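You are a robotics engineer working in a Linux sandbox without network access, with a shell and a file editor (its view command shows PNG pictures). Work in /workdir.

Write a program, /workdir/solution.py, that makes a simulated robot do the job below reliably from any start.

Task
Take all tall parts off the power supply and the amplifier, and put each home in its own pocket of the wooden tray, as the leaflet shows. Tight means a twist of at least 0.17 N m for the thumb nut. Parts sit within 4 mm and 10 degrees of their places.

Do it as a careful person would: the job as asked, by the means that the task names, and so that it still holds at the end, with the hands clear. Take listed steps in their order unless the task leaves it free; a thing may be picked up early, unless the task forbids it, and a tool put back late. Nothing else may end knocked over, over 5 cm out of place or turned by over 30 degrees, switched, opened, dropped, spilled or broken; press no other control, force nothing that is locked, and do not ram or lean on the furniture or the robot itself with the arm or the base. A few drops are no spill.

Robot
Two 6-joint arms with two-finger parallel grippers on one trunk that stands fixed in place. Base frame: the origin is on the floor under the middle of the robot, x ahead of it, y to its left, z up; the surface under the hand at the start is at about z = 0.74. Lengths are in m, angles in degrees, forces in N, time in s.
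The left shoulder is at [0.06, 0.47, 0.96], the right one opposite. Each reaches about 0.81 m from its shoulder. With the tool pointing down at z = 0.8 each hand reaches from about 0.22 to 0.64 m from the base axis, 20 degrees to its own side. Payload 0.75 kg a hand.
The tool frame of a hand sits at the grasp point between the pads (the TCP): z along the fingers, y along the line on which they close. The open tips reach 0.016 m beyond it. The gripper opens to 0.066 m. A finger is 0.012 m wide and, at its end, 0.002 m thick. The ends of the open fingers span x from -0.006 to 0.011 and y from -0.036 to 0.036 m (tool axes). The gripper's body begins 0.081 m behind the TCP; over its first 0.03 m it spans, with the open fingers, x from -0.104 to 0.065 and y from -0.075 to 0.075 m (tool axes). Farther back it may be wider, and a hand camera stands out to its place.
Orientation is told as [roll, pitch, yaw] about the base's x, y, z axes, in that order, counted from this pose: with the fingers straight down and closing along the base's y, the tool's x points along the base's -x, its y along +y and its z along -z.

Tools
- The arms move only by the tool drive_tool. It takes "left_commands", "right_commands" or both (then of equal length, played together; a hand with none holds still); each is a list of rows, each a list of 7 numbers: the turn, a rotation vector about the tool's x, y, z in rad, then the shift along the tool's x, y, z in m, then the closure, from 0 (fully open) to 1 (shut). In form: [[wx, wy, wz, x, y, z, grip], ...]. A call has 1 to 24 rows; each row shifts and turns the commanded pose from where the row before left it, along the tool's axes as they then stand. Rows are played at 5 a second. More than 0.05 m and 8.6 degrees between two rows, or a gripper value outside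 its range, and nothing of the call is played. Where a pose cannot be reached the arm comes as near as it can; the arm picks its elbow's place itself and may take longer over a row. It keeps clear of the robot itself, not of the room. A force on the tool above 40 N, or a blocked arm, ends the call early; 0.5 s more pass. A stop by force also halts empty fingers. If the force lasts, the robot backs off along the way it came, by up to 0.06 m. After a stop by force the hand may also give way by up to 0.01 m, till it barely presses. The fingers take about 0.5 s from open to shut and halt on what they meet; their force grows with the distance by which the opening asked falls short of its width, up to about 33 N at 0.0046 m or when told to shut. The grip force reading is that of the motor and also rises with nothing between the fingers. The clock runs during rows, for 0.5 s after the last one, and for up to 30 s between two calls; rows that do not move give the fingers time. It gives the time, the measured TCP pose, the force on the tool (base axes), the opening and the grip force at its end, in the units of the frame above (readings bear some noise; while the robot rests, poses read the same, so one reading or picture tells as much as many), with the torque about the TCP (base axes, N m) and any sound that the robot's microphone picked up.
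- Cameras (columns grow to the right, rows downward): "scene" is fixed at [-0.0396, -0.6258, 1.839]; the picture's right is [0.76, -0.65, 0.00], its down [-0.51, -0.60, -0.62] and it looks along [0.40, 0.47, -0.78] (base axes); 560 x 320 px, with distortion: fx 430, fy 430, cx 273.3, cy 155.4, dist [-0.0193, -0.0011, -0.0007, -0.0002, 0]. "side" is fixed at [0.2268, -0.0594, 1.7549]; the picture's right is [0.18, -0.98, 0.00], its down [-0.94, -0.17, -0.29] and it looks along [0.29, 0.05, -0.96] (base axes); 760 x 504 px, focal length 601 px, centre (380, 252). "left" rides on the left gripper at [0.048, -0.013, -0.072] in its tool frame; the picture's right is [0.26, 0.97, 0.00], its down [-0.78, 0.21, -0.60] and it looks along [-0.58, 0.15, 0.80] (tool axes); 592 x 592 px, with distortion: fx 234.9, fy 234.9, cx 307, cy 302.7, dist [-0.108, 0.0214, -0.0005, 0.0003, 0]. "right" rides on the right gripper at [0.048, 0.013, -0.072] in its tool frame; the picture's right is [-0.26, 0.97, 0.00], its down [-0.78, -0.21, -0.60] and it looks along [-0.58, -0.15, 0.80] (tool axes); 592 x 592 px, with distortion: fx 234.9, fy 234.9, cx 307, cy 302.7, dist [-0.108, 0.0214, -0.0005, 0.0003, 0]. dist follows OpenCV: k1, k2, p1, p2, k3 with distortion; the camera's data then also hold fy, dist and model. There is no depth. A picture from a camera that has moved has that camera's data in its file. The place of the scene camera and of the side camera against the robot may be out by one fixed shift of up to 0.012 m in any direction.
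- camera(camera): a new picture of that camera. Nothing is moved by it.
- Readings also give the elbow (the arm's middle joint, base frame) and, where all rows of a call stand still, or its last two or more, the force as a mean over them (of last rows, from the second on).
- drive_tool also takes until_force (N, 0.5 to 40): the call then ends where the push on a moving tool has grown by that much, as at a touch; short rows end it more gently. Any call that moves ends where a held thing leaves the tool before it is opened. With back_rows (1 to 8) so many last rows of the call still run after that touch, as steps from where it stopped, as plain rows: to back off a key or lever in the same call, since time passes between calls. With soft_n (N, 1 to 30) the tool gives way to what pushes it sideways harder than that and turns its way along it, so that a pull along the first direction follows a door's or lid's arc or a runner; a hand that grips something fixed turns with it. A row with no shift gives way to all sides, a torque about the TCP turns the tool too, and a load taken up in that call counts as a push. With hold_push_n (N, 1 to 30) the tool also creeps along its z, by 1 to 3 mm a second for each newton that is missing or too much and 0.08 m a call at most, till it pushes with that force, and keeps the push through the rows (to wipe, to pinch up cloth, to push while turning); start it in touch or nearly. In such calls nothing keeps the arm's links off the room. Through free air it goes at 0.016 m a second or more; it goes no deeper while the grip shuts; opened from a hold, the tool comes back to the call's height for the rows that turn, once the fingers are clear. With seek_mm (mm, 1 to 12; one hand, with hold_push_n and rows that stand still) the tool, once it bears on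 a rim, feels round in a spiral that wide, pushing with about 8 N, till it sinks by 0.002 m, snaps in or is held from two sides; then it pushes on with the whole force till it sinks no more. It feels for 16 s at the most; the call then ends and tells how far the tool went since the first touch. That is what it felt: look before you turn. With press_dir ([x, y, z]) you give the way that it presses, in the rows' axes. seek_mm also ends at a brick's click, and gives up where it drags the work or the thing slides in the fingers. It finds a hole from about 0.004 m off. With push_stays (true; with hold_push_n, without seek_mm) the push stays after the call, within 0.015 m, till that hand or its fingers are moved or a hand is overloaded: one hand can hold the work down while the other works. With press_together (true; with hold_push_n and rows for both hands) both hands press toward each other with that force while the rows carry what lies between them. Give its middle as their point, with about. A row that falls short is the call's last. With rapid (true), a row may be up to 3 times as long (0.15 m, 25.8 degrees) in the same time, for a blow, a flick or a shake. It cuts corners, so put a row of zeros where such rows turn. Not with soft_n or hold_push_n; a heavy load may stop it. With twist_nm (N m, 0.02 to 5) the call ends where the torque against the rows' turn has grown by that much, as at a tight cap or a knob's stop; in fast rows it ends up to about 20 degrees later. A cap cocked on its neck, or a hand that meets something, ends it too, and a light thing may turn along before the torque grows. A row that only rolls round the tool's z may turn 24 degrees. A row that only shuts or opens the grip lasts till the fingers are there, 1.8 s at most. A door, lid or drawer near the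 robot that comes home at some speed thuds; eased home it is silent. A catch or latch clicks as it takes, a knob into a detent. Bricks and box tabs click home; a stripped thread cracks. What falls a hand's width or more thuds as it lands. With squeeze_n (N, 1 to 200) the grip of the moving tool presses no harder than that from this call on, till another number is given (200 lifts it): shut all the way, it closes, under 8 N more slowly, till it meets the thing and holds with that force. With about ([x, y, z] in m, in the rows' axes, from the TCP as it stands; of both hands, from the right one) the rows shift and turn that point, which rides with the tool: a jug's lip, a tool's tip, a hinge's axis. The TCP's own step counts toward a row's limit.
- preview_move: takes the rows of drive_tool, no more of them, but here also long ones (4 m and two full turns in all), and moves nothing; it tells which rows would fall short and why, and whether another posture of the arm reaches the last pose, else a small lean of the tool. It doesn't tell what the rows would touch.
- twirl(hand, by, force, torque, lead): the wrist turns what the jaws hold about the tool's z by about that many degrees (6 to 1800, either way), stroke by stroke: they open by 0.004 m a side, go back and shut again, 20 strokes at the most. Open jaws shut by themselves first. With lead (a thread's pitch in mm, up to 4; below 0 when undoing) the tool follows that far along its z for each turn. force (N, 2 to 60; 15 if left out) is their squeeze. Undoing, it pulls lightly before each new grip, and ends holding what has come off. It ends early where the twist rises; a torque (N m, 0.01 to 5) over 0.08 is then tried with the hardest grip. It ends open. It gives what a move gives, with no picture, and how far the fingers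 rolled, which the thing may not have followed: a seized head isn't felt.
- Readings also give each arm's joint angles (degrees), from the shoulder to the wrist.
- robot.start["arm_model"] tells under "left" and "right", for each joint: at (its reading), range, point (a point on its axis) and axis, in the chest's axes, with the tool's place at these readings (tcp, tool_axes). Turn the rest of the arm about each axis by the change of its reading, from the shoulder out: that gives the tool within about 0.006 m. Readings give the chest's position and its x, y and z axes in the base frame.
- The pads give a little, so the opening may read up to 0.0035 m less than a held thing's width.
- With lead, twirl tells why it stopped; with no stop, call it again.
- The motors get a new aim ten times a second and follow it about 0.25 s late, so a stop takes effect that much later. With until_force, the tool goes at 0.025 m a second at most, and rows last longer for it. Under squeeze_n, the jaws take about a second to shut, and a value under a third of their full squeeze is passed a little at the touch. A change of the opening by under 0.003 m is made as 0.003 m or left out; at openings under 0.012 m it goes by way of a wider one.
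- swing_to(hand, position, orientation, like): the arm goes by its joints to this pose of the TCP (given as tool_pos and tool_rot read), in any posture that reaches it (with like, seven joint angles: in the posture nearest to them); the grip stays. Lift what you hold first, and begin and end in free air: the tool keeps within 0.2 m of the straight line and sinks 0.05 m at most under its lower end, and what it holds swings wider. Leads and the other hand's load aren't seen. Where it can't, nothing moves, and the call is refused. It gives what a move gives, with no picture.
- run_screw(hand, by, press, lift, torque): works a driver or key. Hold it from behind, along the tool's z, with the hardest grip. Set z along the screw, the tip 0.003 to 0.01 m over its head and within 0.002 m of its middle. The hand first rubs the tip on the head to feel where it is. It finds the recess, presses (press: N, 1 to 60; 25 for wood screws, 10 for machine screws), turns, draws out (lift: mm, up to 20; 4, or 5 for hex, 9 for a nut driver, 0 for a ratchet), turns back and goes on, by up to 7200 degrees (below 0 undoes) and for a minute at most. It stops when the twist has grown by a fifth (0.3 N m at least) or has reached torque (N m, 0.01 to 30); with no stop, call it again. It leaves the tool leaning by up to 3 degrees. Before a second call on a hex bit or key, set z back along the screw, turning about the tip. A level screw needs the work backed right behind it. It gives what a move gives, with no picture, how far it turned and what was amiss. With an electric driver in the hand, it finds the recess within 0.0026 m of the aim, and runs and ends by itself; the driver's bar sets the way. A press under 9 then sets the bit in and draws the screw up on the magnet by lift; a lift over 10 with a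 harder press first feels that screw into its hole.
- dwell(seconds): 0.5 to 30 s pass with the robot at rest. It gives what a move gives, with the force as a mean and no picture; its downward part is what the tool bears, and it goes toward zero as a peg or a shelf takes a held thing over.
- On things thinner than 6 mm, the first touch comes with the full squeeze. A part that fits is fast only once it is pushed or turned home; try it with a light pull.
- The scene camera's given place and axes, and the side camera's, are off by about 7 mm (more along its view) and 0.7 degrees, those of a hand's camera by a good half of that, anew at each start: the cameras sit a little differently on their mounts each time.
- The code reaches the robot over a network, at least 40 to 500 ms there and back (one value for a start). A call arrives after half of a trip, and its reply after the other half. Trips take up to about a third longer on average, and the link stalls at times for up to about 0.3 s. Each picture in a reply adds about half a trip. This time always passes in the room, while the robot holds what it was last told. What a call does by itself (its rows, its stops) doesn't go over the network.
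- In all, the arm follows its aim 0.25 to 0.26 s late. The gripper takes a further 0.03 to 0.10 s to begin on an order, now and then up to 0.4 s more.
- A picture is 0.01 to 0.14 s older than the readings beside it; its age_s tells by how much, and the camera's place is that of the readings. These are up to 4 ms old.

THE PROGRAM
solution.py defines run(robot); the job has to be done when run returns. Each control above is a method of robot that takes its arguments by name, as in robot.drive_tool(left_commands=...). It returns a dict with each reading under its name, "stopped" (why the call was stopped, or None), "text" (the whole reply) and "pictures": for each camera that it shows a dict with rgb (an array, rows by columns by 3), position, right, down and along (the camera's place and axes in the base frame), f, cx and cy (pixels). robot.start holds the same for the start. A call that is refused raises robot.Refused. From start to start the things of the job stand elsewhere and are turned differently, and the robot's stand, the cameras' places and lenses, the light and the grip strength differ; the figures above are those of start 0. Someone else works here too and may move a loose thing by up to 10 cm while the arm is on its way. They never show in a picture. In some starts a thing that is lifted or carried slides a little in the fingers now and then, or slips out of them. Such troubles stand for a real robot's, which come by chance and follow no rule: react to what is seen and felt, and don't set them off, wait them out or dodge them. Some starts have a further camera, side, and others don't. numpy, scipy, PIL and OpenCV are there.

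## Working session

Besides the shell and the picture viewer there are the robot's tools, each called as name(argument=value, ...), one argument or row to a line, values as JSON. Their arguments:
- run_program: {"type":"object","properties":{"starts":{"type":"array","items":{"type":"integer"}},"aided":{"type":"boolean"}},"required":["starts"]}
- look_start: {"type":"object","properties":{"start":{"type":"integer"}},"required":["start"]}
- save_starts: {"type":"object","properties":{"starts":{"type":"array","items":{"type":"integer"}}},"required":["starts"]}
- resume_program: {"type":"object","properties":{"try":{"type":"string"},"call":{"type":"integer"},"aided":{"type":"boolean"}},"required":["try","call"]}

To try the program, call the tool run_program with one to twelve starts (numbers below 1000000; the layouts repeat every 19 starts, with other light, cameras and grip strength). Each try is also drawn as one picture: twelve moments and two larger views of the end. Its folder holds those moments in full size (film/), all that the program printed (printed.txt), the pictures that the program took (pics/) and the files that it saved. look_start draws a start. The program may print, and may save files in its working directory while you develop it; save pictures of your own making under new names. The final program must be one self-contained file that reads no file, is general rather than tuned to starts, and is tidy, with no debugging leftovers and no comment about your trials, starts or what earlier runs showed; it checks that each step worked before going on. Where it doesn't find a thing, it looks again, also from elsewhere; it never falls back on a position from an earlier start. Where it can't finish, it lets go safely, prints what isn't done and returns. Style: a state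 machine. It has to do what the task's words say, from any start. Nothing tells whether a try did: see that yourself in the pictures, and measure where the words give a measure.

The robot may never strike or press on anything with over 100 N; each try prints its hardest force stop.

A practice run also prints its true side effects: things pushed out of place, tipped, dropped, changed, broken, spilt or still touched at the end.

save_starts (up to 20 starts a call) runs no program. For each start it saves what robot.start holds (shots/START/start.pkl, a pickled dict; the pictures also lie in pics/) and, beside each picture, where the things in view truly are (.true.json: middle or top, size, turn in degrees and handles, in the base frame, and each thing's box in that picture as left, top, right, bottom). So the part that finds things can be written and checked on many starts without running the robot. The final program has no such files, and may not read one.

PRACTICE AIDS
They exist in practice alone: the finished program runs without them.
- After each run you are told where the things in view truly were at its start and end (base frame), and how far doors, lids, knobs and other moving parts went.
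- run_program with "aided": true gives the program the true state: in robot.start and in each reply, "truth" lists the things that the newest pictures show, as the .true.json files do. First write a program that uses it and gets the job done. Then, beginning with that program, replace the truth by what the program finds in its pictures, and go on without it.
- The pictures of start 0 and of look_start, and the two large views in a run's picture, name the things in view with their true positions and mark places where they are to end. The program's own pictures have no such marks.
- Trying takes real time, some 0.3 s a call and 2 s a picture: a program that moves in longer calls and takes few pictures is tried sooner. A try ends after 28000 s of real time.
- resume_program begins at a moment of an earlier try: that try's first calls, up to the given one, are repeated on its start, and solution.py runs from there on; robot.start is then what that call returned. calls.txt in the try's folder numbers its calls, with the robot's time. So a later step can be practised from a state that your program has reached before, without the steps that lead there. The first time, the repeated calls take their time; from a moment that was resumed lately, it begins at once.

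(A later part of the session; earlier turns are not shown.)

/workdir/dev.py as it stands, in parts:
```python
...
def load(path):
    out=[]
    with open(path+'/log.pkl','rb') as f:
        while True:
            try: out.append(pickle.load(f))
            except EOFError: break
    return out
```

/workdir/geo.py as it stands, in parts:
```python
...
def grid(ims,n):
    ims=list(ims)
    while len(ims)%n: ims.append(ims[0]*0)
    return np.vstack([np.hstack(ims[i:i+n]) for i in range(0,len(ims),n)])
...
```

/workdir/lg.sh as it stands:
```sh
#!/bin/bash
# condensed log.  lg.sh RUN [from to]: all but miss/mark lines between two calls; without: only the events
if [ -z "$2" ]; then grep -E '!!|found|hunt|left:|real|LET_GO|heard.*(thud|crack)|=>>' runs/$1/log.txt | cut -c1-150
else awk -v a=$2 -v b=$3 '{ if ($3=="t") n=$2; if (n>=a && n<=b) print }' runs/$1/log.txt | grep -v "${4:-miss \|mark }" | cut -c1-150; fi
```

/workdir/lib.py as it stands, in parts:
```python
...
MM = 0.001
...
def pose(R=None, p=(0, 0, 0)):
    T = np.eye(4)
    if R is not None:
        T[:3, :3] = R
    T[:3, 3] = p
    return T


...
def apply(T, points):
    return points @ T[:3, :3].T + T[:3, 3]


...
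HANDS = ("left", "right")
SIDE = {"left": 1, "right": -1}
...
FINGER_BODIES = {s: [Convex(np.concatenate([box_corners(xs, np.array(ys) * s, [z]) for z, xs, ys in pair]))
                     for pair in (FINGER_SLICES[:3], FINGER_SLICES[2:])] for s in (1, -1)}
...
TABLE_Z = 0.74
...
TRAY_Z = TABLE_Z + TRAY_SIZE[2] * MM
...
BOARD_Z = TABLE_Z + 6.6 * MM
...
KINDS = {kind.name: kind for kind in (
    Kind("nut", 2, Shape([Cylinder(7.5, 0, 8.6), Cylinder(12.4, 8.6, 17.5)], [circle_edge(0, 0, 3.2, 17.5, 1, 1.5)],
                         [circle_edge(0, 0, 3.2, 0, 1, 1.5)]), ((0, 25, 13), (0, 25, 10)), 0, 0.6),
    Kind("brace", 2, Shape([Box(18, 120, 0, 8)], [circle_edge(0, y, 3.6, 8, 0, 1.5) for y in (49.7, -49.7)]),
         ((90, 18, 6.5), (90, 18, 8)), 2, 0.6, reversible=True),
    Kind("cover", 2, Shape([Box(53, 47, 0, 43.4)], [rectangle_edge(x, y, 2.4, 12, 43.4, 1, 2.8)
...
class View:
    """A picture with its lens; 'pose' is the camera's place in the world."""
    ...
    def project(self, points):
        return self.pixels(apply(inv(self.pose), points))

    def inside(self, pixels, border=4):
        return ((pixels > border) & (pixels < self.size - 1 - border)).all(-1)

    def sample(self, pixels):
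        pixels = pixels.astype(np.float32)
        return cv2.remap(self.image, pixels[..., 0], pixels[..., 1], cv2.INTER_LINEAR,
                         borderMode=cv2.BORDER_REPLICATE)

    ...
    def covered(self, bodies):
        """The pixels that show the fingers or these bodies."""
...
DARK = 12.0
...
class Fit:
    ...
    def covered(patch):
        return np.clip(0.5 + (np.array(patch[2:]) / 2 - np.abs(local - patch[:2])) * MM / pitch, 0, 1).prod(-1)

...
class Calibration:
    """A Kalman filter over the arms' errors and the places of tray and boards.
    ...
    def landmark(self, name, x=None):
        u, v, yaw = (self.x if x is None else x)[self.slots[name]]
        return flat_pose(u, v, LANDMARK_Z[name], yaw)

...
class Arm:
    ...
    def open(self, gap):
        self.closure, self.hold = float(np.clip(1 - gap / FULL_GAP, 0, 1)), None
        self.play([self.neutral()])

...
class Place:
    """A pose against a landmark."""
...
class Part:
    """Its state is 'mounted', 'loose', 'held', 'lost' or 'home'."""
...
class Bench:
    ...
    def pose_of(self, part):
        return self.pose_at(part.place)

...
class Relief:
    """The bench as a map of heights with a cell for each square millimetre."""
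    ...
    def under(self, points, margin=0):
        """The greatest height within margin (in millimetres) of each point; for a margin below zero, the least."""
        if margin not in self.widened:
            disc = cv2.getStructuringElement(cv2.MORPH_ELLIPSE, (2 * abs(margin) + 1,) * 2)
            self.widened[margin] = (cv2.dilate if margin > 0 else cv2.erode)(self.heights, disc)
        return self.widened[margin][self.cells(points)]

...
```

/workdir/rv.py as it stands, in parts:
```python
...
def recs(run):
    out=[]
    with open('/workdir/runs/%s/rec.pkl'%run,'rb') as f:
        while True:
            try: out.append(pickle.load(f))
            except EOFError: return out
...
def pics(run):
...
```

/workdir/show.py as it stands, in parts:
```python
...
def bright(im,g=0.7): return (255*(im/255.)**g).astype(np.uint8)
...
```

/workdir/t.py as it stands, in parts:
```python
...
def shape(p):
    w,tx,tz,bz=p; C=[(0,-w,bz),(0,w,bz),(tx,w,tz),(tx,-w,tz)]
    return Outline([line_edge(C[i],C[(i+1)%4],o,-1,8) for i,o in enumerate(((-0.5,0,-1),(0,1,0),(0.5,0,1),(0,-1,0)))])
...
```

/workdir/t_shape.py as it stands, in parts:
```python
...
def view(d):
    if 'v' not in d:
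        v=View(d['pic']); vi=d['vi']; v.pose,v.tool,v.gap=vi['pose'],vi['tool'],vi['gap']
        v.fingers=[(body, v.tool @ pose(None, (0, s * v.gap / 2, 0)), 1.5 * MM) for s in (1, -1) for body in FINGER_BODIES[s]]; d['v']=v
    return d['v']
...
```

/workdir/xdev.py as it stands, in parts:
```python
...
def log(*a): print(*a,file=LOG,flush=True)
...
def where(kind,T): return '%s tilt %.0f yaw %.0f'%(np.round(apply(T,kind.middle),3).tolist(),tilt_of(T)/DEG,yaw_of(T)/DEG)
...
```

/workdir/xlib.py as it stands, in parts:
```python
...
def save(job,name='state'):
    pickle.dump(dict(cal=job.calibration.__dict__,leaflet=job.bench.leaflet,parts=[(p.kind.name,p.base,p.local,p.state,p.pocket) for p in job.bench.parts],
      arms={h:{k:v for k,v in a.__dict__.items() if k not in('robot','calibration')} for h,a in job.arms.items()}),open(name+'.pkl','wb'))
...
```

```bash
cd /workdir && ./lg.sh 015_start28 | grep -v "=>>\|left the\|thud" | sed 's/    hunt/ H/; s/  found/ F/' | awk '/ H /{h++; next} {print $0 (h>1?" ("h" hunts)":""); h=0}' | cut -c1-120 | head -64; python3 rv.py 015_start21 141 143 146 415 417 420 raw; python3 -c "
import cv2; im=cv2.imread('v/rv.png'); cv2.imwrite('v/rv.png',cv2.resize(im,None,fx=.85,fy=.85,interpolation=cv2.INTER_AREA))"
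```

```text
 F cover [0.477, 0.459, 0.761] tilt 0 yaw 109 TRUE d [0, 1, 0] tilt 0 yaw 109.0 (2 hunts)
  !! DROP nut 141
 F nut [0.447, 0.086, 0.761] tilt 1 yaw 0
  !! DROP nut 266
 F nut [0.467, 0.306, 0.756] tilt 179 yaw 180
  !! DROP brace 335
 F brace [0.519, 0.067, 0.757] tilt 1 yaw 98 TRUE d [1, 1, 1] tilt 0 yaw 98.0
  !! DROP cover 387
 F cover [0.56, 0.199, 0.773] tilt 74 yaw 88 TRUE d [1, 1, 0] tilt 74 yaw 90.0 (7 hunts)
  !! DROP narrow coil 516
 F narrow coil [0.554, -0.324, 0.761] tilt 87 yaw 91 TRUE d [67, 67, -2] tilt 90 yaw 113.0
  !! grip narrow coil 540 the fingers didn't close on the narrow coil
 F narrow coil [0.555, -0.325, 0.76] tilt 88 yaw 92 TRUE d [68, 66, -3] tilt 90 yaw 113.0
  !! grip narrow coil 557 the fingers didn't close on the narrow coil
 F narrow coil [0.563, -0.322, 0.759] tilt 86 yaw 91 TRUE d [76, 69, -4] tilt 90 yaw 113.0
  !! grip narrow coil 574 the fingers didn't close on the narrow coil
 F narrow coil [0.564, -0.324, 0.76] tilt 87 yaw 92 TRUE d [77, 67, -3] tilt 90 yaw 113.0
  !! grip narrow coil 591 the fingers didn't close on the narrow coil
 F narrow coil [0.564, -0.325, 0.759] tilt 88 yaw 93 TRUE d [77, 66, -4] tilt 90 yaw 113.0
  !! grip narrow coil 607 the fingers didn't close on the narrow coil
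 F narrow coil [0.57, -0.324, 0.761] tilt 87 yaw 91 TRUE d [83, 67, -2] tilt 90 yaw 113.0
  !! grip narrow coil 622 the fingers didn't close on the narrow coil
 F narrow coil [0.572, -0.325, 0.761] tilt 86 yaw 91 TRUE d [85, 66, -2] tilt 90 yaw 113.0
  !! grip narrow coil 638 the fingers didn't close on the narrow coil
 F narrow coil [0.568, -0.325, 0.761] tilt 86 yaw 92 TRUE d [81, 66, -2] tilt 90 yaw 113.0
  !! grip narrow coil 654 the fingers didn't close on the narrow coil
 F narrow coil [0.567, -0.324, 0.761] tilt 87 yaw 92 TRUE d [80, 67, -2] tilt 90 yaw 113.0
  !! grip narrow coil 669 the fingers didn't close on the narrow coil
 F narrow coil [0.574, -0.323, 0.764] tilt 82 yaw 90 TRUE d [87, 68, 1] tilt 90 yaw 113.0
  !! DROP narrow coil 687
 F narrow coil [0.454, -0.343, 0.754] tilt 2 yaw 0 TRUE d [1, 0, 1] tilt 0 yaw -82.0
  !! doubted at release narrow coil 725
 F narrow coil [0.513, -0.169, 0.754] tilt 1 yaw 22 TRUE d [1, 0, 1] tilt 2 yaw -60.0
  !! DROP wide coil 759
 F wide coil [0.478, 0.157, 0.761] tilt 1 yaw -0 TRUE d [1, 0, 0] tilt 0 yaw -102.0
  !! DROP choke 830
 F choke [0.571, 0.261, 0.761] tilt 13 yaw -71 TRUE d [0, 0, 0] tilt 14 yaw -71.0
  !! DROP choke 896
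 F choke [0.449, 0.108, 0.765] tilt 0 yaw -126 TRUE d [1, 0, 0] tilt 0 yaw -126.0
  !! missed choke 951
  !! DROP transformer 971
 F transformer [0.499, 0.261, 0.764] tilt 0 yaw -105 TRUE d [1, 0, 0] tilt 0 yaw -104.0
  !! DROP short block 1041
 F short block [0.385, -0.06, 0.752] tilt 0 yaw 1 TRUE d [1, 0, 0] tilt 0 yaw 0.0
  !! DROP slim capacitor 1090
 F slim capacitor [0.5, -0.342, 0.761] tilt 2 yaw -90 TRUE d [1, -1, 1] tilt 0 yaw -94.0
  !! doubted at reach slim capacitor 1128
 F slim capacitor [0.415, 0.085, 0.753] tilt 1 yaw -0 TRUE d [1, 0, 1] tilt 0 yaw -22.0
  !! DROP slim capacitor 1174
 F slim capacitor [0.676, -0.402, 0.747] tilt 87 yaw 6 TRUE d [1, 0, 0] tilt 90 yaw -87.0 (2 hunts)
  !! DROP long block 1259
 F long block [0.489, -0.122, 0.769] tilt 0 yaw 154 TRUE d [3, 5, 0] tilt 0 yaw -27.0
  !! DROP long block 1330
 F long block [0.546, -0.154, 0.759] tilt 89 yaw 48 TRUE d [0, 1, -2] tilt 90 yaw 40.0 (5 hunts)
  !! DROP fat capacitor 1454
 F fat capacitor [0.581, -0.396, 0.765] tilt 0 yaw -90 TRUE d [1, -1, 0] tilt 0 yaw -90.0 (6 hunts)
  !! missed fat capacitor 1575
  !! missed fat capacitor 1583
  !! grip fat capacitor 1602 the fingers didn't close on the fat capacitor
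  !! doubted at reach fat capacitor 1606
 F fat capacitor [0.576, -0.299, 0.752] tilt 87 yaw -163 TRUE d [1, -1, 1] tilt 90 yaw 108.0
  left: [('narrow coil', 'lost'), ('fat capacitor', 'lost')]
 F narrow coil [0.526, -0.241, 0.763] tilt 74 yaw 172 TRUE d [17, -67, 10] tilt 0 yaw -61.0
 F fat capacitor [0.576, -0.299, 0.751] tilt 87 yaw -163 TRUE d [1, -1, 0] tilt 90 yaw 108.0
```

View /workdir/v/rv.png

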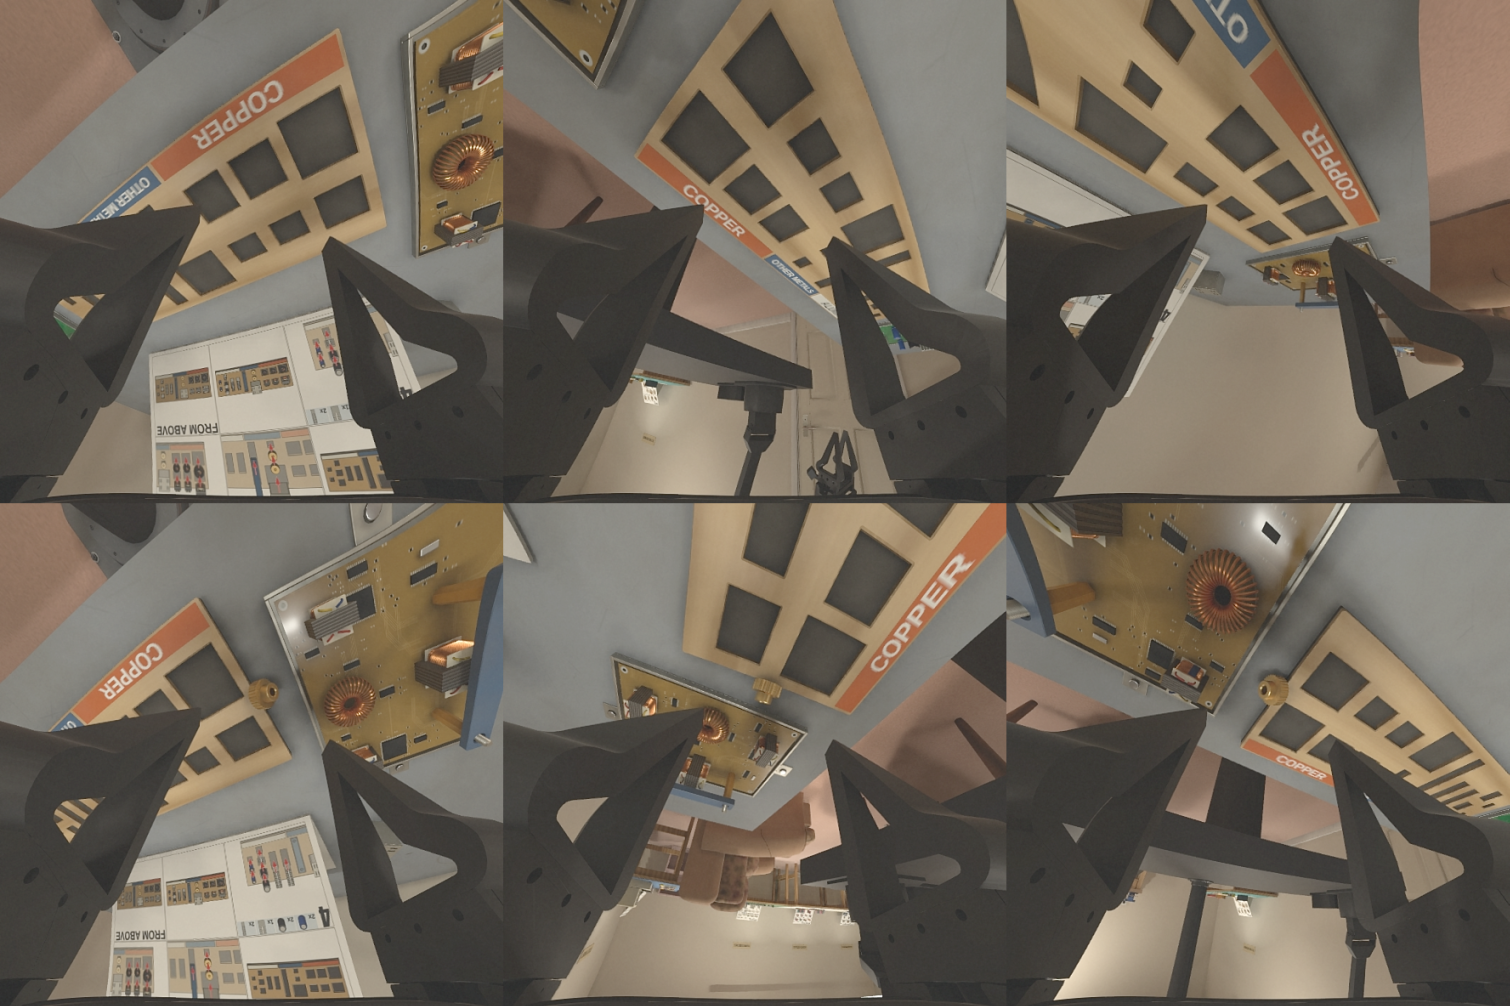

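```bash
cd /workdir && cat > t_find.py <<'E'
from rv import *
import time,os
TRUE={'transformer':'main transformer','choke':'little choke','wide coil':'wide ring coil','narrow coil':'narrow ring coil','long block':'long cooling block','short block':'short cooling block','cover':'shield cover','brace':'steel brace'}
def collect(runs):
    """one case per search: the first hunt; and the later hunts (mostly without the part in reach)"""
    out=[]
    for run in runs:
        P=pics(run); last=None
        for w,k in recs(run):
            if w!='hunt' or k['reach']>.2: continue
            k['run']=run; k['pics']=[P[v['call']] for v in k['views']]
            known=[]; B=bench(k)
            kind=KINDS[k['kind']]
            known=[apply(B.pose_of(p),kind.middle) for i,p in enumerate(B.parts) if p.kind is kind and i!=k['index'] and p.state!='lost']
            th=[t for t in k['truth'] if t['name']==TRUE.get(k['kind'],k['kind']) and all(np.linalg.norm(c-t['centre'])>.008 for c in known)]
            k['true']=th[0] if th else None; del k['truth']
            out.append(k)
    return out
def bench(k):
    cal=Calibration({h:np.array([0.06,0.47*SIDE[h],0.96]) for h in HANDS}); cal.x=k['bench']['x']
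    B=Bench(cal); B.leaflet=k['bench']['leaflet']; B.parts=[Part(KINDS[n],Place(b,l),*r) for n,b,l,*r in k['bench']['parts']]; return B
class W(Workplace):
    def __init__(s,k): s.bench=bench(k); s.calibration=s.bench.calibration
    def sights(s,views,but=None):
        bodies=s.bench.bodies(but)+[(TrayTop,s.calibration.landmark('tray'),.3*MM)]
        return [(v,bodies) for v in views]
def views_of(k):
    out=[]
    for pic,vi in zip(k['pics'],k['views']):
        v=View(pic); v.pose=vi['pose']; v.tool=vi['tool']; v.gap=vi['gap']; v.hand=vi['hand']; v.call=vi['call']
        v.fingers=[(body, v.tool @ pose(None, (0, s * v.gap / 2, 0)), 1.5 * MM) for s in (1, -1) for body in FINGER_BODIES[s]]; out.append(v)
    return out
def cases():
    return [pickle.load(open('cases/'+f,'rb')) for f in sorted(os.listdir('cases'))]
def case(name): return pickle.load(open('cases/%s.pkl'%name,'rb'))
if __name__=='__main__':
    os.makedirs('cases',exist_ok=True); n=m=0
    for run in sys.argv[1:]:
      for k in collect([run]):
        near=k['true'] and np.linalg.norm((k['true']['centre']-k['middle'])[:2])<.12
        if near or (k['kind']=='nut' and k['views'][0]['call']<450) or k['views'][0]['call']%3==0:
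            pickle.dump(k,open('cases/%s_%04d.pkl'%(run.split('t')[-1],k['views'][0]['call']),'wb')); n+=1; m+=bool(near)
    print(n,m)
E
python3 t_find.py 015_start21 015_start28; cat > t_nov.py <<'E'
from t_find import *
def rays(view):
    cells=np.stack(np.meshgrid(*(np.arange(n,dtype=np.float32) for n in view.size)),-1)
    plain=cv2.undistortPoints(((cells-view.centre)/view.focal).reshape(-1,1,2),np.eye(3),view.dist).reshape(*cells.shape)
    return np.dstack([plain,np.ones(cells.shape[:2])])
def surface(view,bare):
    r=rays(view)@view.pose[:3,:3].T; eye=view.pose[:3,3]; pts=np.zeros_like(r); on=np.zeros(r.shape[:2],bool)
    for z in (TABLE_Z,BOARD_Z,TRAY_Z):
        X=eye+r*((z-eye[2])/np.minimum(r[...,2:],-1e-3)); hit=bare.under(X,1)>z-1.5*MM
        pts[hit]=X[hit]; on|=hit
    return pts,on
def grads(im,blur=1.2):
    soft=cv2.GaussianBlur(np.log(im+DARK),(0,0),blur)
    return np.dstack([cv2.Sobel(soft,-1,1,0),cv2.Sobel(soft,-1,0,1)])/8
def novelty(sights,bare):
    blinds=[v.covered(b) for v,b in sights]; out=[]
    pool=lambda x: cv2.GaussianBlur(x.sum(2),(0,0),1.5)
    for (v,_),blind in zip(sights,blinds):
        X,on=surface(v,bare); g=grads(v.image); e=pool(g*g); tot=np.zeros(on.shape,np.float32); cnt=tot.copy()
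        for (o,_),ob in zip(sights,blinds):
            if o is v: continue
            px=o.project(X).astype(np.float32); c=np.clip(px,0,o.size-1).astype(int)
            ok=on&o.inside(px)&~ob[c[...,1],c[...,0]]&((X-o.pose[:3,3])@o.pose[:3,2]>.02)
            h=grads(o.sample(px)); ncc=pool(g*h)/np.sqrt(e*(pool(h*h)+.1*e)+1e-12)
            tot+=ok*np.clip((cv2.dilate(ncc,np.ones((3,3)))-.25)/.4,0,1); cnt+=ok
        fresh=np.where(cnt>0,1-tot/np.maximum(cnt,1),.5)*on*~blind
        mag=np.sqrt((g*g).sum(2)/3); out.append((fresh,mag/(mag+.03)*(mag>.008)))
    return out
if __name__=='__main__':
    ims=[]
    for n in sys.argv[1:]:
        k=case(n); w=W(k); vs=views_of(k); t=time.time(); N=novelty(w.sights(vs,w.bench.parts[k['index']]),Relief(w.bench,bare=True)); print(n,k['kind'],time.time()-t)
        for v,(f,m) in zip(vs,N):
            im=(bright(v.rgb)*.55).astype(np.float32); im[...,1]+=255*f*m*1.3; ims.append(np.clip(im,0,255).astype(np.uint8)[:400])
    geo.save('rv',geo.grid(ims,3))
E
ls cases | tr '\n' ' '; python3 t_nov.py 21_0415 21_1189 28_0523
```

```text
67 36
21_0141.pkl 21_0156.pkl 21_0168.pkl 21_0183.pkl 21_0197.pkl 21_0213.pkl 21_0227.pkl 21_0249.pkl 21_0261.pkl 21_0273.pkl 21_0287.pkl 21_0301.pkl 21_0314.pkl 21_0415.pkl 21_0491.pkl 21_0520.pkl 21_0534.pkl 21_0546.pkl 21_0582.pkl 21_0643.pkl 21_0690.pkl 21_0741.pkl 21_0788.pkl 21_0881.pkl 21_0952.pkl 21_1059.pkl 21_1129.pkl 21_1189.pkl 21_1235.pkl 21_1283.pkl 21_1313.pkl 21_1361.pkl 21_1503.pkl 21_1515.pkl 21_1668.pkl 21_1848.pkl 21_1968.pkl 21_2004.pkl 21_2046.pkl 21_2112.pkl 21_2127.pkl 28_0046.pkl 28_0147.pkl 28_0272.pkl 28_0342.pkl 28_0393.pkl 28_0405.pkl 28_0417.pkl 28_0459.pkl 28_0522.pkl 28_0693.pkl 28_0765.pkl 28_0836.pkl 28_0902.pkl 28_0977.pkl 28_1047.pkl 28_1096.pkl 28_1130.pkl 28_1194.pkl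 28_1265.pkl 28_1336.pkl 28_1460.pkl 28_1500.pkl 28_1528.pkl 28_1608.pkl 28_1650.pkl 28_1766.pkl 21_0415 nut 1.0278809070587158
21_1189 slim capacitor 0.8976616859436035Traceback (most recent call last):
  File "/workdir/t_nov.py", line 32, in <module>
    k=case(n); w=W(k); vs=views_of(k); t=time.time(); N=novelty(w.sights(vs,w.bench.parts[k['index']]),Relief(w.bench,bare=True)); print(n,k['kind'],time.time()-t)
  File "/workdir/t_find.py", line 35, in case
    def case(name): return pickle.load(open('cases/%s.pkl'%name,'rb'))
                                       ~~~~^^^^^^^^^^^^^^^^^^^^^^^^^^
FileNotFoundError: [Errno 2] No such file or directory: 'cases/28_0523.pkl'
```

```bash
cd /workdir && ls && wc -l src/* && cat build.py
```

```text
__pycache__
armfit.py
ba_arm.py
ba_board.py
ba_finger.py
ba_tray.py
board.pkl
build.py
cal0.pkl
cal0.py
cal1.pkl
cases
close.pkl
dev.py
ed.py
fit0.pkl
fit0.py
fitshape.py
fric.py
geo.py
lag.pkl
lg.sh
lib.py
mk_views.py
pics
plot.py
runs
rv.py
shots
show.py
solution.py
src
src_012
start0
t.py
t2.py
t_cal.py
t_find.py
t_lag.py
t_long.py
t_nov.py
t_plan.py
t_shape.py
t_shape2.py
t_tau.py
t_tau2.py
tau.pkl
trace.py
tray.pkl
v
views.pkl
x1.py
x2.py
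x3.py
x4.py
x5.py
x6.py
xdev.py
xdrop.py
xlib.py
   214 src/a_geometry.py
   411 src/b_models.py
   399 src/c_vision.py
   162 src/d_arm.py
   171 src/e_bench.py
   187 src/f_plan.py
   271 src/g_work.py
   342 src/h_states.py
  2157 total
import glob,sys
def text(): return ''.join(open(f).read() for f in sorted(glob.glob('/workdir/src/*.py')))
if __name__=='__main__':
    s=text(); open('/workdir/lib.py','w').write(s)
    a=sys.argv[1:]
    if a:
        if a[0]!='final':
            s+='\n\n'+open('/workdir/xdev.py').read()
            if a[0]!='dev': s=s.replace('RESUME=None','RESUME=(%r,%s)'%(a[0],a[1]))
            for f in a:
                if f.endswith('.py'): s+='\n\n'+open(f).read()
        open('/workdir/solution.py','w').write(s)
```

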